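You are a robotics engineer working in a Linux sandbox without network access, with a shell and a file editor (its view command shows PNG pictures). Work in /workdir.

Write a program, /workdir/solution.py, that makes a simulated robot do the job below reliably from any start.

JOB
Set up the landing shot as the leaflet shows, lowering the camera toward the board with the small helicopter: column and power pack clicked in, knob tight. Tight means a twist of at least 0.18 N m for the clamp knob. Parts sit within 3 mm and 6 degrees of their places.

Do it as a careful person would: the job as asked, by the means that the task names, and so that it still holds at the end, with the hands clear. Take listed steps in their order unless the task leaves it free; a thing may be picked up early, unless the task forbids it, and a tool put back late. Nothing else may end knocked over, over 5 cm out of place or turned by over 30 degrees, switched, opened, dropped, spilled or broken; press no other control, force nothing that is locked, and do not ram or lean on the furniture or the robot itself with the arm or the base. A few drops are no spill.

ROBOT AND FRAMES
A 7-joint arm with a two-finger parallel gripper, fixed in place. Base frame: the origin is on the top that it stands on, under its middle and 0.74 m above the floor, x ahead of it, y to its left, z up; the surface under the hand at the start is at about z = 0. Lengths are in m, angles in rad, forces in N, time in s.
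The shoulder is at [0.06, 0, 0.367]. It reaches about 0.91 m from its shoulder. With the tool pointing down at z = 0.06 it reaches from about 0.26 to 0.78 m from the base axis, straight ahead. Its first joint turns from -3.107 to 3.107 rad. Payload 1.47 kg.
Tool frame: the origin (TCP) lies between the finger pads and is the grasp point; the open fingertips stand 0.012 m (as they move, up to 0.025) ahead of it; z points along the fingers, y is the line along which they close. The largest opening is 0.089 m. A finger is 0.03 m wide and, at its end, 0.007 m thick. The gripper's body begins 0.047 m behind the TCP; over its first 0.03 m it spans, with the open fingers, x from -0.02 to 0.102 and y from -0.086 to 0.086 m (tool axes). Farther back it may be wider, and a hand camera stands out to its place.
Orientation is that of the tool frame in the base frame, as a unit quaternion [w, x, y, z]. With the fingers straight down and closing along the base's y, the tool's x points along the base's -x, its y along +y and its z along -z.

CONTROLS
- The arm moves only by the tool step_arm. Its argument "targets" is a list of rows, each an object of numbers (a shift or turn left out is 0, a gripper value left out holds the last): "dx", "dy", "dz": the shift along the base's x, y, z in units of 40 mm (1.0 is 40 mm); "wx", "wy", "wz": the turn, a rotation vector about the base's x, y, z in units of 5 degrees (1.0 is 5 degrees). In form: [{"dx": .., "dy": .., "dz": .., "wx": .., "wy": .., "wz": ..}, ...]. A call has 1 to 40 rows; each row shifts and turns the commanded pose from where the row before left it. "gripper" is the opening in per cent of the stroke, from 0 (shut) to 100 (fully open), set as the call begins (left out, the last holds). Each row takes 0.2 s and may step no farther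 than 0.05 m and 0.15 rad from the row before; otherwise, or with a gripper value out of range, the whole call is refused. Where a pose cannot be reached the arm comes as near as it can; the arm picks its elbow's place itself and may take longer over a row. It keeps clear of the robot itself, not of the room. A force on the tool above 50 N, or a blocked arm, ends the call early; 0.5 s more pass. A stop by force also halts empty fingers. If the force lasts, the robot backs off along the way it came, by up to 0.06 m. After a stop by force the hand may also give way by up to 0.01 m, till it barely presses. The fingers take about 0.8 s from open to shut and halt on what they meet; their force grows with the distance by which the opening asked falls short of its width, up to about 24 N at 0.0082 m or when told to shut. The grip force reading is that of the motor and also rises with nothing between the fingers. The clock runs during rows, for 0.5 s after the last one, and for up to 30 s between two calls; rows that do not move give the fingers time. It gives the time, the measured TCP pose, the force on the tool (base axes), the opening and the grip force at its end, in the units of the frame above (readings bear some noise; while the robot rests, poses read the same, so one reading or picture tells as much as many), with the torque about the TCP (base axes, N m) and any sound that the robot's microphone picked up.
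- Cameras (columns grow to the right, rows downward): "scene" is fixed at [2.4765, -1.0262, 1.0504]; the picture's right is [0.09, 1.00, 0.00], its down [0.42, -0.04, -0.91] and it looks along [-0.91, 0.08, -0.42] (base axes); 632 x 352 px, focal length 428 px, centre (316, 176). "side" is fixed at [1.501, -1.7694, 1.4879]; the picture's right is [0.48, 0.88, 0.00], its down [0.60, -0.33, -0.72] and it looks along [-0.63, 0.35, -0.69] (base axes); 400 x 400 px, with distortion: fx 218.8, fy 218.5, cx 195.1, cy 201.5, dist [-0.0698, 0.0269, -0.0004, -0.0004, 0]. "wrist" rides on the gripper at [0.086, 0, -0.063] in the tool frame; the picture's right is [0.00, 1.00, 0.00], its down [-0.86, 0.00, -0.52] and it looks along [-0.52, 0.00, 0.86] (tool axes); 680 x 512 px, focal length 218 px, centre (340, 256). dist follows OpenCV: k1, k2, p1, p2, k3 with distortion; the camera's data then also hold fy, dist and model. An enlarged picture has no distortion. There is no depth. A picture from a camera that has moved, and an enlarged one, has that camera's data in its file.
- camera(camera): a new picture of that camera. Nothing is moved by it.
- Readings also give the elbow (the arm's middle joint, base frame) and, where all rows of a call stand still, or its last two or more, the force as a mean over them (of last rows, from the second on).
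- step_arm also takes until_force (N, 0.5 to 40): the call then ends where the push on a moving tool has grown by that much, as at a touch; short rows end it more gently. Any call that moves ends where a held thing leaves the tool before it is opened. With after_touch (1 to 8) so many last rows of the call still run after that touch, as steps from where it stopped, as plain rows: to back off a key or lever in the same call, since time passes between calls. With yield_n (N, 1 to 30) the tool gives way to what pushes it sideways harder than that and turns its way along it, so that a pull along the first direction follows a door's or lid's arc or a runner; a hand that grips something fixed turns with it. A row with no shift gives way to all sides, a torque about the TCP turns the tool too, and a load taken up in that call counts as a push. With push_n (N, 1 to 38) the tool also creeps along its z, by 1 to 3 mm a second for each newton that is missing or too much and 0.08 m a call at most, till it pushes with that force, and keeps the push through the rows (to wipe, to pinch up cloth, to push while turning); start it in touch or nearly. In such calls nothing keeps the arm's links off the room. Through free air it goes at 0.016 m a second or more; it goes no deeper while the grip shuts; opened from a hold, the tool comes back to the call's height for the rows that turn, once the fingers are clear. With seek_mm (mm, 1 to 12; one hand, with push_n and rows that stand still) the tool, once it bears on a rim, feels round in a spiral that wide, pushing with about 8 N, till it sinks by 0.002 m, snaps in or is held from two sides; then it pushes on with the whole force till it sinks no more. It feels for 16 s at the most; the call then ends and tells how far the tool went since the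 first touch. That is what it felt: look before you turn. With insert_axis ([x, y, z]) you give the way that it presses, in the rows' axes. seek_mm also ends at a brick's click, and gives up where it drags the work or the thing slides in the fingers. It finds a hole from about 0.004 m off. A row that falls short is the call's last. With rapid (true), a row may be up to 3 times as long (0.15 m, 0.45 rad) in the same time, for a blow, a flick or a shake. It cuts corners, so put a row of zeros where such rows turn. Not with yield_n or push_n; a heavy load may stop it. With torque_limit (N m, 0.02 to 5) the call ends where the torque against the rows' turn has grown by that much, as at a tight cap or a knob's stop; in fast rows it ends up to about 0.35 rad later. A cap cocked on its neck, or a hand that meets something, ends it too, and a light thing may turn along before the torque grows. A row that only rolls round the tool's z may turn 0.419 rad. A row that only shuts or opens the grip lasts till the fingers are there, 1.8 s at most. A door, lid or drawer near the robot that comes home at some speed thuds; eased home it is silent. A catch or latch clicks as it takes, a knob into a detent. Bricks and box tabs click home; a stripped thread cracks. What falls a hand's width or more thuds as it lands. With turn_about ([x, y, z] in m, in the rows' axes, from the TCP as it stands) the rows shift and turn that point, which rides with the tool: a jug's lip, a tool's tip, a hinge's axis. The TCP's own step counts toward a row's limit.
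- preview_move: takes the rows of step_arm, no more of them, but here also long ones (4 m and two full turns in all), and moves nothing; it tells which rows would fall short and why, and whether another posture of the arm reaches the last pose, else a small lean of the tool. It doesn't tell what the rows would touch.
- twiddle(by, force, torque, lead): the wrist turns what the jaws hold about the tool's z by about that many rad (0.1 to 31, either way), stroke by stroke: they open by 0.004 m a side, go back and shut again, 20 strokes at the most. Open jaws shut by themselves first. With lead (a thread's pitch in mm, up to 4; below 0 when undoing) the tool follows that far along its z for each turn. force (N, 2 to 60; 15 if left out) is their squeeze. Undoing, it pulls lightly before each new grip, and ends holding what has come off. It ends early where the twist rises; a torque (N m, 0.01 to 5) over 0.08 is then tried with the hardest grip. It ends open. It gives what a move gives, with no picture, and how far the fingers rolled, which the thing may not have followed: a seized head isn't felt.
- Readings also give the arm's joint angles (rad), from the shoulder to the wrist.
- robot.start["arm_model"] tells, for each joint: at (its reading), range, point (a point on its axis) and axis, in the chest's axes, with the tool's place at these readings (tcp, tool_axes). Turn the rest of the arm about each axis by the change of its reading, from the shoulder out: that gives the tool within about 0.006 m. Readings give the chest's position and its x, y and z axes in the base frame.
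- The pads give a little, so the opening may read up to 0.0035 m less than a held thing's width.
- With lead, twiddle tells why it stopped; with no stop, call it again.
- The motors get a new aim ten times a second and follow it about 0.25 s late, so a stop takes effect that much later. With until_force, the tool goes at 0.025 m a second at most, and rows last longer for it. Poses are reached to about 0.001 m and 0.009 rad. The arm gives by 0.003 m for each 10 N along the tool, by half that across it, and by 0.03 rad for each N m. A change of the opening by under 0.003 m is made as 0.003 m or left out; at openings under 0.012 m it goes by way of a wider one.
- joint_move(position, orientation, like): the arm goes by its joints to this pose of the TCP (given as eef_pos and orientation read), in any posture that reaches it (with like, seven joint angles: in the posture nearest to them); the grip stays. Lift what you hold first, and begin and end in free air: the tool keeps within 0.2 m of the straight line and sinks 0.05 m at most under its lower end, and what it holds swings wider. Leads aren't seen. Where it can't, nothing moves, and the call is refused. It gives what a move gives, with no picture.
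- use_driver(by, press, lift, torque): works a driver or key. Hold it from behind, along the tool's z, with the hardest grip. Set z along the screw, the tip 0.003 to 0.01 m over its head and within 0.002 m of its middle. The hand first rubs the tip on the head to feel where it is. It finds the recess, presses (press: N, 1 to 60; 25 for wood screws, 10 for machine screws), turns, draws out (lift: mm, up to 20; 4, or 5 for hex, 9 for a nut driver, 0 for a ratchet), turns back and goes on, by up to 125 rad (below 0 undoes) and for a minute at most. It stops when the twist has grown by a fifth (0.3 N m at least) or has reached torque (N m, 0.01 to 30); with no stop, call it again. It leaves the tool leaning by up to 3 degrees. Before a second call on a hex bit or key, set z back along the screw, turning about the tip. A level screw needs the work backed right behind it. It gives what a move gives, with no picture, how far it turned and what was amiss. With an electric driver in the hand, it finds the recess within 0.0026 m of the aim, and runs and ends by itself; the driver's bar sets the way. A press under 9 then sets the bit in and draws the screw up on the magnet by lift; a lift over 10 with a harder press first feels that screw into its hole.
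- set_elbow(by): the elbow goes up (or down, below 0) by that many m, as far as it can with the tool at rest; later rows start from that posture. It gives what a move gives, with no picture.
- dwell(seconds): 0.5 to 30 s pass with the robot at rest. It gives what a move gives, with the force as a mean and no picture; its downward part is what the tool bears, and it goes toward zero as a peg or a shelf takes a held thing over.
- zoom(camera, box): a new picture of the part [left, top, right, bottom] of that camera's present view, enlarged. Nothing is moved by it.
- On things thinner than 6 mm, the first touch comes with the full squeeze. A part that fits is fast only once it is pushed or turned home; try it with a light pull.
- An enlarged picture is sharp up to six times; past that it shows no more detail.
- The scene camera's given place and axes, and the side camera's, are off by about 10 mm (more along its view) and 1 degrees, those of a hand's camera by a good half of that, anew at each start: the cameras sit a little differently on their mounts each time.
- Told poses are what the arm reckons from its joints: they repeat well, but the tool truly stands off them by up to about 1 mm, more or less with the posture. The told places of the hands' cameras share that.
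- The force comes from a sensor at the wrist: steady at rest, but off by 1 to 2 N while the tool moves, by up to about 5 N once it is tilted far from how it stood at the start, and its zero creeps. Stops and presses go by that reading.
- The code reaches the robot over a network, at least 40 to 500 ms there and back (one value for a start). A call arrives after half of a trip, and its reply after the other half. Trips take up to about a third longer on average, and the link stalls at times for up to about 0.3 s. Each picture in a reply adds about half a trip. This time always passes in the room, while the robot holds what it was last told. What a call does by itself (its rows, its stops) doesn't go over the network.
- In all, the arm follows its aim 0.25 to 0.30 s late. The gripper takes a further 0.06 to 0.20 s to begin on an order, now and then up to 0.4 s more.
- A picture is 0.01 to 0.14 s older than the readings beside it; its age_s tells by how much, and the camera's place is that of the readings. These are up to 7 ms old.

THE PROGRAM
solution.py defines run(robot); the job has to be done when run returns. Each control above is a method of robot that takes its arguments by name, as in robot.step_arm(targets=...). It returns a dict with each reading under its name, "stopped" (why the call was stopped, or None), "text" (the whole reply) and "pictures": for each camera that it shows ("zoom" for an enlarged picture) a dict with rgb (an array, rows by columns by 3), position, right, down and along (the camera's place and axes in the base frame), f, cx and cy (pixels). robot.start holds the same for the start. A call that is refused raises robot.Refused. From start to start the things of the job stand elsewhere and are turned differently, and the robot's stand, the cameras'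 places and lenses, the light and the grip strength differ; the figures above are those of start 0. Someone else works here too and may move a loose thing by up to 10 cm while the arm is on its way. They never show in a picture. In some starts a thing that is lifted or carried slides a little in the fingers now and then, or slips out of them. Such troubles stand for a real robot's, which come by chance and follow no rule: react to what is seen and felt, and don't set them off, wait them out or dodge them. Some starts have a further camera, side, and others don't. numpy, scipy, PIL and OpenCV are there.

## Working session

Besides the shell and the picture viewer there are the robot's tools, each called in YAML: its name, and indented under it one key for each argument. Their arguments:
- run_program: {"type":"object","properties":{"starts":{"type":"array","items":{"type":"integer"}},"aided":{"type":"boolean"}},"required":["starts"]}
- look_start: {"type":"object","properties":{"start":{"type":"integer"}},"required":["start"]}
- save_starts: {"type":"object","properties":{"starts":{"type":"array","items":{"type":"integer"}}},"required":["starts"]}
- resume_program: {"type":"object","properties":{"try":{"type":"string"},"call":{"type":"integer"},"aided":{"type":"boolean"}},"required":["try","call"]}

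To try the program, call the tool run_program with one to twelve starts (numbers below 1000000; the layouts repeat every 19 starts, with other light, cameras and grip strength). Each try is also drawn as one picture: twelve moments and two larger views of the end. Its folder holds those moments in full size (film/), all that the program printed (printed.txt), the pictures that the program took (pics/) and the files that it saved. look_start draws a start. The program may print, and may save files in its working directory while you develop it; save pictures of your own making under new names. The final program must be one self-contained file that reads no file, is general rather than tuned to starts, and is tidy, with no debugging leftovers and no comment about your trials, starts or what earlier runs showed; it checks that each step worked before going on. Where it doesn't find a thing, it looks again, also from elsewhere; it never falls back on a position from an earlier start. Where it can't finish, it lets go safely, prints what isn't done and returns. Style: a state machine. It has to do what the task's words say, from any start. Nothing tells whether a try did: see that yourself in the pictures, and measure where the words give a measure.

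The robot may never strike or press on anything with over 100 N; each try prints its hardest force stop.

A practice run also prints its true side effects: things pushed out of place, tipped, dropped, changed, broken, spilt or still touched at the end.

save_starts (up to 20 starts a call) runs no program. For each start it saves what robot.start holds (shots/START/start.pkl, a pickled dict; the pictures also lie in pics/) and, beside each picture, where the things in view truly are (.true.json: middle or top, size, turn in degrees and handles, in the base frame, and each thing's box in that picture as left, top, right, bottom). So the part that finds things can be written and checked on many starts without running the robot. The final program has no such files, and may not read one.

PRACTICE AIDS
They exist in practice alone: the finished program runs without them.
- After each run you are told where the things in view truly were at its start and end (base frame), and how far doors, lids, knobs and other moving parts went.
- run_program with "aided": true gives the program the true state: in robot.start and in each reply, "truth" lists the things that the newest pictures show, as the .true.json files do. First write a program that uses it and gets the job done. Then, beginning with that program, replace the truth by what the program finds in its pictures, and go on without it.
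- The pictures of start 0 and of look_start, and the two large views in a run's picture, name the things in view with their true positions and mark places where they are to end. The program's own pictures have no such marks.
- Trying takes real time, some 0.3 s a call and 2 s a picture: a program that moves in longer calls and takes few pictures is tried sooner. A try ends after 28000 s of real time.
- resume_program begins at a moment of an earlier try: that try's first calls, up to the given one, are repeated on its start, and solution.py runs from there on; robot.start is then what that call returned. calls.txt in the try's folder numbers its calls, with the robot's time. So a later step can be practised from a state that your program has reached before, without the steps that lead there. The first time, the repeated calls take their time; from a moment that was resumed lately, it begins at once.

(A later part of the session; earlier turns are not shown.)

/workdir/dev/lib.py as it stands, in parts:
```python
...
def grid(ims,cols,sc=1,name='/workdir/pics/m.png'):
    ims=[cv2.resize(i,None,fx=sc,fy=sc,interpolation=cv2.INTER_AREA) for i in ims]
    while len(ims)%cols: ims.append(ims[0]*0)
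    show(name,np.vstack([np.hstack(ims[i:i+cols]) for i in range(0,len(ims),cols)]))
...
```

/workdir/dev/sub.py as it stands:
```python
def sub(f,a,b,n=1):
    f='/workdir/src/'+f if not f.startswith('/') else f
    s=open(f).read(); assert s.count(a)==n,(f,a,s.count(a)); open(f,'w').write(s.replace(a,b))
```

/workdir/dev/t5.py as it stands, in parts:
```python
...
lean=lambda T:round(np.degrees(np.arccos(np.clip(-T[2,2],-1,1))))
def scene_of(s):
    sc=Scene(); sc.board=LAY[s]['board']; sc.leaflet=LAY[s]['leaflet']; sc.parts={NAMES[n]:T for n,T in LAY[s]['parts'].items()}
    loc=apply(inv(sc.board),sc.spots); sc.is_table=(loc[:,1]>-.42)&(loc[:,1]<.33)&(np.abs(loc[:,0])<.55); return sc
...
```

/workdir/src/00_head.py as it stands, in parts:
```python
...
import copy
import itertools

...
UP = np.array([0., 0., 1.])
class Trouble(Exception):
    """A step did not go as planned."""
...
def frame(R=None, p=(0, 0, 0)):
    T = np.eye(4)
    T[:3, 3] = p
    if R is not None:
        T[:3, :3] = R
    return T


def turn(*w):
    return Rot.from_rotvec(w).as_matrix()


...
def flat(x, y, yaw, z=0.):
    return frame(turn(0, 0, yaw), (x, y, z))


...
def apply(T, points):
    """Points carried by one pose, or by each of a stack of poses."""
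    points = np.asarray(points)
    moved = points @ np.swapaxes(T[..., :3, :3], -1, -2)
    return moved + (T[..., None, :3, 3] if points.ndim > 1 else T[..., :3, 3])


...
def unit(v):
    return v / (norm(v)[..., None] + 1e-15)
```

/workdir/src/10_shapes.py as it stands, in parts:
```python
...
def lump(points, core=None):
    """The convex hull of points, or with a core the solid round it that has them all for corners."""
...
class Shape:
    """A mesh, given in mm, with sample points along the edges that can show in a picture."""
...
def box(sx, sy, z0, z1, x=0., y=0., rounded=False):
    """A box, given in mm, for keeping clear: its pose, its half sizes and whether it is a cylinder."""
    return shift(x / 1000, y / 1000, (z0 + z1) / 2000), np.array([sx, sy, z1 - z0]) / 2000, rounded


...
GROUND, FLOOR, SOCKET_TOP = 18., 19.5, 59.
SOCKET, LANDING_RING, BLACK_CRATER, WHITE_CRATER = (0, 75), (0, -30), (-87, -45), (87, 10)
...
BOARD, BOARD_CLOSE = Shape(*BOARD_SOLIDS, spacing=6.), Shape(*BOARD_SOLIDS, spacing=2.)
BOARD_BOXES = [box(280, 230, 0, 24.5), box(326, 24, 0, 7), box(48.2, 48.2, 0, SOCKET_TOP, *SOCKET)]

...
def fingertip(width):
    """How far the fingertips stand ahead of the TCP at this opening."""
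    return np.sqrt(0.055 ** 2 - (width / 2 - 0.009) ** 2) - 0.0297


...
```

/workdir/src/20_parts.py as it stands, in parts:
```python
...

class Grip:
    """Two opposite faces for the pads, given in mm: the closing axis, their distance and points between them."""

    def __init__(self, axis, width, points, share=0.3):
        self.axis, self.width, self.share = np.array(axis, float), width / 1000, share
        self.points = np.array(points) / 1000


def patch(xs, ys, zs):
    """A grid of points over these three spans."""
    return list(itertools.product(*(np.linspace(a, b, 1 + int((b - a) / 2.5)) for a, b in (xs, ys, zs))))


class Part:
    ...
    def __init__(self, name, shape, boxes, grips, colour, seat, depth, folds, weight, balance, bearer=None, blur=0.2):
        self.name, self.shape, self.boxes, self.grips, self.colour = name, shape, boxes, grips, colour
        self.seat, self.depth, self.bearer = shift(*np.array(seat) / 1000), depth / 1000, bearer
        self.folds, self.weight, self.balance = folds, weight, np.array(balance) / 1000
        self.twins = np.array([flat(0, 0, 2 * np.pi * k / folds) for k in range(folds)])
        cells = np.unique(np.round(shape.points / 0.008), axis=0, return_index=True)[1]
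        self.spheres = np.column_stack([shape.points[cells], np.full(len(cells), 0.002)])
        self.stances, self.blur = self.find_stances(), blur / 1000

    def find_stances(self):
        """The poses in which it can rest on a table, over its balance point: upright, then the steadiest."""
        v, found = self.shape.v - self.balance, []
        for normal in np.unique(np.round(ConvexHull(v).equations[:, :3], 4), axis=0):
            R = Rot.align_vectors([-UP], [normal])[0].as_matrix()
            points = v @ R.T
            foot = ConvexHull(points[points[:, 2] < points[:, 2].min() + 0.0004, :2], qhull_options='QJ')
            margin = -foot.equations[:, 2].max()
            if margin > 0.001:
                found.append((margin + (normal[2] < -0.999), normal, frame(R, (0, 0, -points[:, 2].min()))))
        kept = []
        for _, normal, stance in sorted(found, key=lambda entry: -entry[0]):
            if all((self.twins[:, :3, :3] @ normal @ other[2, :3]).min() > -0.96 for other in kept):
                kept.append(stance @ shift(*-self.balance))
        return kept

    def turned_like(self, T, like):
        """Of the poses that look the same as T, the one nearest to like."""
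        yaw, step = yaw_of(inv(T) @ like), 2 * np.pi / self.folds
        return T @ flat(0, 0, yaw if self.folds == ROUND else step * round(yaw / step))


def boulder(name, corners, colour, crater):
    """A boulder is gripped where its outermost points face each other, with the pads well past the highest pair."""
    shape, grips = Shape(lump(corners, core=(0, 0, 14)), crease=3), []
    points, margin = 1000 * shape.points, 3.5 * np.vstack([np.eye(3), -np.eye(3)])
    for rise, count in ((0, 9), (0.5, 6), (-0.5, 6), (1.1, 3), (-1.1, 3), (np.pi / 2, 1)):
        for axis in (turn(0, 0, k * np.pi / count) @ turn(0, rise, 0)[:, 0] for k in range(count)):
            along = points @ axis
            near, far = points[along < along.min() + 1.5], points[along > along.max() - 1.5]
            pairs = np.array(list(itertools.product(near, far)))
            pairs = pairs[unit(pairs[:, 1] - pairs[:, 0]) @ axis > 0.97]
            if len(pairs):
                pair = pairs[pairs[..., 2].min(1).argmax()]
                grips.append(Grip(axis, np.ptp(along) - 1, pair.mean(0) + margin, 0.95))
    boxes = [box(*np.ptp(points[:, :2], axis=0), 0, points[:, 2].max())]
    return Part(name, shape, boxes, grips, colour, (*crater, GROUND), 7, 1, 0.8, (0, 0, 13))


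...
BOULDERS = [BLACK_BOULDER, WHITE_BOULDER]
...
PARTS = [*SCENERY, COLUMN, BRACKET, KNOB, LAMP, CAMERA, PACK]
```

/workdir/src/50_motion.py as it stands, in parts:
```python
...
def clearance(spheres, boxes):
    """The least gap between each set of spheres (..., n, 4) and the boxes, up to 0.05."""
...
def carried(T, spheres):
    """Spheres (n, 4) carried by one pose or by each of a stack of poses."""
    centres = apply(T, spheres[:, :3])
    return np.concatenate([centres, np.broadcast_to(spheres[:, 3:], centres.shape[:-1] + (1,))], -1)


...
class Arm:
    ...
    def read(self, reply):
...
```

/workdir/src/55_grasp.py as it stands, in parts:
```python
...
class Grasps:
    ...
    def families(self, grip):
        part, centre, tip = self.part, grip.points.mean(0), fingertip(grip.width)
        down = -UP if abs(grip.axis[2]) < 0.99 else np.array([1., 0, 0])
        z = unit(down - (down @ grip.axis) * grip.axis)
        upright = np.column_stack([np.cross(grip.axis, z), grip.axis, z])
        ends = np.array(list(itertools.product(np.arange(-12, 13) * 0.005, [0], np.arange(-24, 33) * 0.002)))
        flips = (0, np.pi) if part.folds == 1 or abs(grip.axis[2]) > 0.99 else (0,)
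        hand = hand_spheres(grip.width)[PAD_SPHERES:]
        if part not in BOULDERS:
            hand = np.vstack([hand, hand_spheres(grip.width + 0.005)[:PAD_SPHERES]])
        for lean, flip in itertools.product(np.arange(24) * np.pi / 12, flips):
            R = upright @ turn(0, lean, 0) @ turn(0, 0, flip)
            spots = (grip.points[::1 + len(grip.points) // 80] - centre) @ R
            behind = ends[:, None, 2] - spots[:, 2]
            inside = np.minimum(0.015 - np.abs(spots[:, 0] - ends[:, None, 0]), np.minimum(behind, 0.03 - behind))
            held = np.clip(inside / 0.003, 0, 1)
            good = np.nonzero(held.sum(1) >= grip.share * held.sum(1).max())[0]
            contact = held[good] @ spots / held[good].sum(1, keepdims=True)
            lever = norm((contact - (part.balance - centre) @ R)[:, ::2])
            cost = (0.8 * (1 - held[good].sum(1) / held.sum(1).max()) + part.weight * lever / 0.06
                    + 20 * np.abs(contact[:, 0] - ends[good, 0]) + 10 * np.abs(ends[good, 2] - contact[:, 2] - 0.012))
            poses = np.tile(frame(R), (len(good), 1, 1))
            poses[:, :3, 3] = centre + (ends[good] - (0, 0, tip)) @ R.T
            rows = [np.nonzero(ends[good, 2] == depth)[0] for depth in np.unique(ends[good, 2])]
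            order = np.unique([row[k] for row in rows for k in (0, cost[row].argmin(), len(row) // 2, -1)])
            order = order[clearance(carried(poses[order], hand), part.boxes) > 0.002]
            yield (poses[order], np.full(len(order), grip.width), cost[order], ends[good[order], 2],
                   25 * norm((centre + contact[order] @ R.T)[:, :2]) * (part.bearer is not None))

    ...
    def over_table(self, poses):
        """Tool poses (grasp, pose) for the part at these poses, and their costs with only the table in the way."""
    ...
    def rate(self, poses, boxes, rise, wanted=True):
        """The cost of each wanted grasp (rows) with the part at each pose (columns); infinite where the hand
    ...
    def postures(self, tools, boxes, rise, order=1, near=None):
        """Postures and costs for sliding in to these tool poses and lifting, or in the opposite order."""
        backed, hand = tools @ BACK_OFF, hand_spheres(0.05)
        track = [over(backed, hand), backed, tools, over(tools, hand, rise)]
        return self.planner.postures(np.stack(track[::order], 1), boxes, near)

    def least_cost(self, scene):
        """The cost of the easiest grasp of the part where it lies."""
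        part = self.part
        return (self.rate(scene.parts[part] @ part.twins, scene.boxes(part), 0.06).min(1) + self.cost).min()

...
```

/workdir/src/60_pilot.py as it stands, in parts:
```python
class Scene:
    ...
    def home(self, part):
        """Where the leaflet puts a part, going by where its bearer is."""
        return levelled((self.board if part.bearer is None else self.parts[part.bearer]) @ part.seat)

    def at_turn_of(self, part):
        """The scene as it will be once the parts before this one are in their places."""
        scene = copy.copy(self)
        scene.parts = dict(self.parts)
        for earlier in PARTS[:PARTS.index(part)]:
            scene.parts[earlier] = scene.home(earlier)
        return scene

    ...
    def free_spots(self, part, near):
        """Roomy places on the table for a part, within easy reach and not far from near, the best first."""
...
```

```bash
cd /workdir && cat > /tmp/e.py <<'E'
exec(open('/workdir/dev/sub.py').read())
def between(f,a,b,new):
    f='/workdir/src/'+f; s=open(f).read(); i=s.index(a); j=s.index(b,i) if b else len(s); open(f,'w').write(s[:i]+new+s[j:])
f='20_parts.py'
between(f,'class Grip:','def patch(','''class Grip:
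    """Two opposite sides for the pads, given in mm: the closing axis, their distance and points between them
    (or pairs of facing points on them), of which the pads must cover a share with a margin."""

    def __init__(self, axis, width, points, share=0.3, margin=3.):
        self.axis, self.width, self.share, self.margin = np.array(axis, float), width / 1000, share, margin / 1000
        self.points = np.reshape(points, (len(points), -1, 3))[::1 + len(points) // 80] / 1000


''')
sub(f,"self.stances, self.blur = self.find_stances(), blur / 1000","self.stances, self.rests, self.blur = self.find_stances(0.0015), self.find_stances(-0.0035), blur / 1000")
between(f,'    def find_stances(','    def turned_like','''    def find_stances(self, least):
        """The poses on a table with its balance point this far within its foot: upright, then the steadiest."""
        v, found = self.shape.v - self.balance, []
        for normal in np.unique(np.round(ConvexHull(v).equations[:, :3], 4), axis=0):
            R = Rot.align_vectors([-UP], [normal])[0].as_matrix()
            points = v @ R.T
            foot = ConvexHull(points[points[:, 2] < points[:, 2].min() + 0.0004, :2], qhull_options='QJ')
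            found.append((-foot.equations[:, 2].max(), R))
        kept = [np.eye(3)]
        for margin, R in sorted(found, key=lambda entry: -entry[0]):
            if margin > least and all((self.twins[:, :3, :3] @ R[2] @ other[2]).max() < 0.96 for other in kept):
                kept.append(R)
        return [self.set_on_table(R) for R in kept]

    def set_on_table(self, R):
        """The pose with this attitude in which it touches the table, with its balance point over the origin."""
        return frame(R, (*-R[:2] @ self.balance, -(self.shape.v @ R[2]).min()))

''')
between(f,'def boulder(','    boxes = [box(*np.ptp','''def boulder(name, corners, colour, crater):
    """A boulder is gripped where its outermost points face each other, with the pads well past both."""
    shape, grips = Shape(lump(corners, core=(0, 0, 14)), crease=3), []
    points = 1000 * shape.points
    for rise, count in ((0, 18), (0.4, 9), (-0.4, 9), (0.8, 6), (-0.8, 6), (1.2, 3), (-1.2, 3), (np.pi / 2, 1)):
        for axis in (turn(0, 0, k * np.pi / count) @ turn(0, rise, 0)[:, 0] for k in range(count)):
            along = points @ axis
            near, far = points[along < along.min() + 1.5], points[along > along.max() - 1.5]
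            pairs = np.array(list(itertools.product(near, far)))
            pairs = pairs[unit(pairs[:, 1] - pairs[:, 0]) @ axis > 0.96]
            if len(pairs):
                grips.append(Grip(axis, np.ptp(along) - 1.5, pairs, share=0, margin=6.5))
''')
sub(f,"7, 1, 0.8, (0, 0, 13))","7, 1, 0.8, (1, 0.5, 13))")
f='10_shapes.py'
sub(f,"BOARD_BOXES = [box(280, 230, 0, 24.5), box(326, 24, 0, 7), box(48.2, 48.2, 0, SOCKET_TOP, *SOCKET)]",
"""BOARD_BOXES = [box(280, 230, 0, 22), box(326, 24, 0, 7), box(48.2, 48.2, 0, SOCKET_TOP, *SOCKET),
               *(box(280, 10, 0, 24.5, 0, y) for y in (-110, 110)), *(box(10, 230, 0, 24.5, x) for x in (-135, 135))]""")
f='55_grasp.py'
sub(f,"grip.points.mean(0), fingertip","grip.points.mean((0, 1)), fingertip")
between(f,"            spots = (grip.points[::1","            lever =",'''            spots = (grip.points - centre) @ R
            aside, behind = (ends[:, None, None, k] - spots[..., k] for k in (0, 2))
            inside = np.minimum(0.015 - np.abs(aside), np.minimum(behind, 0.033 - behind)).min(2)
            held = np.clip(1 + (inside - grip.margin) / 0.003, 0, 1)
            good = np.nonzero((held.sum(1) >= grip.share * held.sum(1).max()) & (held.max(1) == 1))[0]
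            contact = held[good] @ spots.mean(1) / held[good].sum(1, keepdims=True)
''')
between(f,"    def least_cost(",None,'''    @functools.cached_property
    def ways_down(self):
        """Poses in which to let go of the part on the table, from each of which it settles in one of its stances;
        for each that stance's index, and for each grasp (rows) and pose (columns) the best twin and its cost."""
        part, poses, settles, twins, costs = self.part, [], [], [], []
        for k, stance in enumerate(part.stances):
            for way, tilt in [(0, 0)] + [(way, 0.4) for way in np.arange(8) * np.pi / 4]:
                poses.append(part.set_on_table(turn(tilt * np.cos(way), tilt * np.sin(way), 0) @ stance[:3, :3]))
                cost = self.over_table(poses[-1] @ part.twins)[1]
                settles.append(k)
                twins.append(cost.argmin(1))
                costs.append(cost.min(1) + 5 * tilt)
        return poses, np.array(settles), np.transpose(twins), np.transpose(costs)

    def least_cost(self, scene):
        """The cost of the easiest grasp of the part where it lies."""
        part = self.part
        return (self.rate(scene.parts[part] @ part.twins, scene.boxes(part), 0.06).min(1) + self.cost).min()

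    def plan(self, scene, early=False, regrasp=1.6):
        """The best grasp of the part, as its index and the part's twin that it is for, and the pose on the
        table at which to set the part down, if it is taken early or can't well be taken straight home."""
        part, then = self.part, scene.at_turn_of(self.part) if early else scene
        here, boxes = scene.parts[part], scene.boxes(part)
        pick = self.rate(here @ part.twins, boxes, 0.06)
        finish = self.rate(then.home(part) @ part.twins, then.boxes(part), part.depth + 0.03).min(1) + self.aside
        _, settles, _, down = self.ways_down
        settled, after = np.searchsorted(settles, settles), self.cost + finish
        for _ in range(3):
            by_table = regrasp + down + 0.8 * (settles > 0) + (down + after[:, None]).min(0)[settled]
            after = self.cost + np.minimum(finish, by_table.min(1))
        onward = self.cost[:, None] + np.column_stack([by_table, finish + (np.inf if early else 0)])
        spots, in_the_way = scene.free_spots(part, here[:3, 3]), boxes + then.boxes(part) * early
        for attempt in itertools.count():
            total = pick.min(1)[:, None] + onward
            best, way = np.unravel_index(total.argmin(), total.shape)
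            twin, family = pick[best].argmin(), np.nonzero(self.family == self.family[best])[0]
            if np.isinf(total[best, way]):
                raise Trouble(f'no way to grasp the {part.name}')
            tools = here @ part.twins[twin] @ self.poses[family]
            tools[:, :2, 3] += 0.004 * unit(tools[:, :2, 3])
            pick[family[np.isinf(self.postures(tools, boxes, 0.06)[1])], twin] = np.inf
            if np.isfinite(pick[best, twin]):
                stage = None if way == len(settles) else self.stage(best, way, settled[way], after, in_the_way, spots)
                if way == len(settles) or stage is not None:
                    return best, part.twins[twin], stage
                onward[family if attempt < 20 else slice(None), way] = np.inf

    def stage(self, grasp, way, settled, after, boxes, spots):
        """Where the part is best let go from a grasp in one of the ways down, to be taken anew once it has settled."""
        (rests, _, twin_for, down), twins, best = self.ways_down, self.part.twins, (np.inf, None)
        useful = down[:, settled] + after < (down[:, settled] + after).min() + 0.7
        for rank, spot in enumerate(spots):
            places = np.array([flat(*spot[:2], yaw) for yaw in np.arange(12) * np.pi / 6])
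            poses = places @ rests[way] @ twins[twin_for[grasp, way]]
            put = self.rate(poses, boxes, 0.06, np.arange(len(after)) == grasp)[grasp]
            take = [self.rate(places @ rests[settled] @ twins[k], boxes, 0.06, useful & (twin_for[:, settled] == k))
                    for k in np.unique(twin_for[useful, settled])]
            body = clearance(carried(poses, self.part.spheres), boxes)
            cost = put + (np.min(take, 0) + after[:, None]).min(0) + 0.2 * rank + np.where(body > 0.012, -10 * body, np.inf)
            if cost.min() < best[0]:
                best = (cost.min(), poses[cost.argmin()])
        return best[1]
''')
sub('00_head.py','import itertools','import functools\nimport itertools')
E
python /tmp/e.py; cat > /tmp/a.py <<'E'
t0=__import__('time').time()
exec(open('/workdir/dev/t5.py').read())
print(time.time()-t0)
for p in PARTS:
    t=time.time(); GR[p].ways_down; print(p.name,len(p.stances),len(p.rests),len(GR[p].cost),round(time.time()-t,1))
sc=scene_of(1)
for p in BOULDERS:
    g=GR[p]; f=g.rate(sc.home(p)@p.twins,sc.boxes(p),.04).min(1)+g.cost+g.aside
    ax=g.poses[:,:3,1]*np.sign(g.poses[:,1,1]+1e-9)[:,None]; key=np.round(np.degrees(np.c_[np.arctan2(ax[:,1],ax[:,0]),np.arcsin(ax[:,2])]))
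    for k in np.unique(key[np.isfinite(f)],axis=0):
        s=np.nonzero((key==k).all(1)&np.isfinite(f))[0]; b=s[f[s].argmin()]
        print(p.name,k,len(s),'best %.2f lean %d tipz %.1f'%(f[b],lean(g.poses[b]),1000*apply(g.poses[b],(0,0,fingertip(g.widths[b])))[2]),'leans',sorted({lean(T) for T in g.poses[s]}))
E
python /tmp/a.py
```

```text
35.88544726371765
black boulder 8 28 47023 3.5
white boulder 10 21 42721 4.1
helicopter 4 5 269 0.0
column 3 3 1243 0.1
bracket 5 6 6154 0.3
knob 3 3 2656 2.0
lamp 3 4 1035 0.6
camera 4 8 1642 0.1
power pack 4 6 3604 0.2
black boulder [-180.    0.] 16 best 1.02 lean 0 tipz 11.0 leans [0, 15, 30, 45]
black boulder [0. 0.] 17 best 1.02 lean 0 tipz 11.0 leans [0, 15, 30, 45, 60]
black boulder [10.  0.] 46 best 0.66 lean 0 tipz 9.2 leans [0, 15, 30, 45, 60]
black boulder [20.  0.] 41 best 0.54 lean 0 tipz 9.0 leans [0, 15, 30, 45, 60]
black boulder [30.  0.] 50 best 0.44 lean 0 tipz 9.7 leans [0, 15, 30, 45, 60]
black boulder [40.  0.] 49 best 0.41 lean 0 tipz 10.1 leans [0, 15, 30, 45, 60]
black boulder [50. -0.] 51 best 0.46 lean 0 tipz 9.8 leans [0, 15, 30, 45]
black boulder [60. -0.] 53 best 0.53 lean 0 tipz 9.0 leans [0, 15, 30, 45]
black boulder [70.  0.] 52 best 0.49 lean 0 tipz 9.1 leans [0, 15, 30, 45]
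black boulder [80. -0.] 73 best 0.56 lean 0 tipz 10.9 leans [0, 15, 30, 45, 60]
black boulder [90.  0.] 90 best 0.54 lean 0 tipz 10.5 leans [0, 15, 30, 45, 60]
black boulder [100.   0.] 118 best 0.57 lean 0 tipz 10.4 leans [0, 15, 30, 45, 60]
black boulder [110.   0.] 156 best 0.49 lean 0 tipz 10.9 leans [0, 15, 30, 45, 60]
black boulder [120.   0.] 197 best 0.48 lean 0 tipz 11.1 leans [0, 15, 30, 45, 60]
black boulder [130.   0.] 185 best 0.49 lean 0 tipz 11.8 leans [0, 15, 30, 45]
black boulder [140.   0.] 162 best 0.24 lean 0 tipz 11.7 leans [0, 15, 30, 45, 60]
black boulder [150.   0.] 130 best 0.45 lean 0 tipz 11.0 leans [0, 15, 30, 45, 60]
black boulder [160.  -0.] 137 best 0.61 lean 0 tipz 11.7 leans [0, 15, 30, 45, 60]
black boulder [170.   0.] 105 best 0.82 lean 0 tipz 10.9 leans [0, 15, 30, 45, 60]
white boulder [20.  0.] 29 best 1.08 lean 0 tipz 9.9 leans [0, 15, 30]
white boulder [30.  0.] 7 best 1.59 lean 0 tipz 6.5 leans [0]
white boulder [120.  -0.] 4 best 1.65 lean 0 tipz 5.6 leans [0]
white boulder [130.   0.] 8 best 1.25 lean 0 tipz 8.1 leans [0]
white boulder [140.   0.] 22 best 1.16 lean 0 tipz 8.1 leans [0, 15, 30]
white boulder [150.  -0.] 48 best 0.97 lean 0 tipz 10.8 leans [0, 15, 30, 45]
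white boulder [160.  -0.] 10 best 1.11 lean 0 tipz 9.0 leans [0, 30]/tmp/a.py:9: RuntimeWarning: invalid value encountered in arcsin
  ax=g.poses[:,:3,1]*np.sign(g.poses[:,1,1]+1e-9)[:,None]; key=np.round(np.degrees(np.c_[np.arctan2(ax[:,1],ax[:,0]),np.arcsin(ax[:,2])]))
```

```bash
cd /workdir && cat > /tmp/e.py <<'E'
exec(open('/workdir/dev/sub.py').read())
f='55_grasp.py'
sub(f,'''        ends = np.array(list(itertools.product(np.arange(-12, 13) * 0.005, [0], np.arange(-24, 33) * 0.002)))
''','''        grid = np.array(list(itertools.product(np.arange(-12, 13) * 0.005, [0], np.arange(-24, 33) * 0.002)))
''')
sub(f,'''            aside, behind =''','''            low, high = spots.min((0, 1)) - (0.015, 0, 0), spots.max((0, 1)) + (0.015, 0, 0.033)
            ends = grid[((grid > low) & (grid < high))[:, ::2].all(1)]
            aside, behind =''')
sub(f,"held.sum(1) >= grip.share * held.sum(1).max()) & (held.max(1) == 1))[0]","cover >= grip.share * cover.max()) & (held.max(1) == 1))[0]")
sub(f,"            good = np.nonzero((cover","            cover = held.sum(1)\n            good = np.nonzero((cover")
sub(f,"/ held[good].sum(1, keepdims=True)","/ cover[good, None]")
sub(f,"held[good].sum(1) / held.sum(1).max())","cover[good] / cover.max())")
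E
python /tmp/e.py; python /tmp/a.py 2>&1 | head -3; (python dev/t5.py 0 1 2 3 4 5 6 7 8 9 > /tmp/t5a.txt 2>&1 & python dev/t5.py 10 11 12 13 14 15 16 17 18 > /tmp/t5b.txt 2>&1; wait; cat /tmp/t5a.txt /tmp/t5b.txt)
```

```text
/tmp/a.py:9: RuntimeWarning: invalid value encountered in arcsin
  ax=g.poses[:,:3,1]*np.sign(g.poses[:,1,1]+1e-9)[:,None]; key=np.round(np.degrees(np.c_[np.arctan2(ax[:,1],ax[:,0]),np.arcsin(ax[:,2])]))
9.416104316711426
 0 bla 15>15| whi 30>30| hel 0>0| col 49>45| bra 15>15| kno 0>0| lam 0>0| cam 15>15| pow 0>90| 46
 1 bla 0>0| whi 0>0| hel 0>0| col 34>60| bra 0>0| kno 0>0| lam 15>15| cam 0>0| pow 0>90| 35
 2 bla 15>15| whi 15>15| hel 0>0| col 49>45| bra 30>30| kno 0>0| lam 0>0| cam 0>0| pow 0>0* 0>90| 54
 3 bla 15>15| whi 15>15| hel 15>15| col 11>11* 49>45| bra 0>0| kno 0>0| lam 0>0| cam 0>0| pow 0>90| 35
 4 bla 15>15| whi 30>30| hel 0>0| EARLY pow 30>30*[0.46 0.07]| col 49>45| bra 0>0| kno 0>0| lam 0>0| cam 0>0| pow 0>90| 37
 5 bla 15>15| whi 30>30* 0>0| hel 30>30| col 19>75| bra 45>45* 0>0| kno 0>0| lam 45>45| cam 0>0| pow 0>90| 58
 6 bla 15>15| whi 30>30* 0>0| hel 15>15| col 4>4* 49>45| bra 0>0| kno 0>0| lam 15>15| cam 30>30| pow 0>90| 45
 7 bla 15>15| whi 15>15| hel 0>0| col 4>4* 49>45| bra 30>30| kno 0>0| lam 0>0| cam 15>15| pow 15>15* 0>90| 40
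 8 bla 15>15| whi 15>15| hel 0>0| col 34>60| bra 15>15| kno 0>0| lam 0>0| cam 30>30| pow 0>90| 38
 9 bla 0>0| whi 0>0| hel 15>15| col 49>45| bra 0>0| kno 0>0| lam 15>15| cam 15>15| pow 0>90| 39
10 bla 15>15| whi 15>15| hel 15>15| col 34>60| bra 0>0| kno 15>15* 0>0| lam 30>30| cam 45>45| pow 0>90| 58
11 bla 0>0| whi 15>15| hel 0>0| col 49>45| bra 0>0| kno 0>0| lam 0>0| cam 15>15| pow 0>0* 0>90| 53
12 bla 0>0| whi 15>15| hel 0>0| col 49>45| bra 0>0| lam 15>15| cam 15>15| 17
13 bla 15>15| whi 60>60* 0>0| hel 15>15| col 49>45| bra 15>15| kno 0>0| lam 0>0| cam 0>0| pow 15>15* 0>90| 44
14 bla 15>15| whi 30>30| hel 0>0| col 49>45| bra 0>0| kno 0>0| lam 15>15| cam 0>0| pow 0>90| 35
15 bla 0>0| whi 30>30| hel 15>15| col 49>45| bra 15>15| kno 0>0| lam 0>0| cam 0>0| pow 30>30* 0>90| 38
16 bla 0>0| whi 15>15| hel 30>30| col 45>45| bra 0>0| kno 0>0| lam 15>15| cam 0>0| pow 30>37* 23>0| 49
17 bla 15>15| whi 30>30| hel 15>15| col 49>45| bra 30>30| kno 0>0| lam 0>0| cam 15>15| pow 0>90| 38
18 bla 15>15| whi 30>30* 0>0| hel 30>30| col 11>11* 49>45| bra 0>0| kno 0>0* 0>0| lam 0>0| cam 30>30| pow 0>0* 0>90| 69
```

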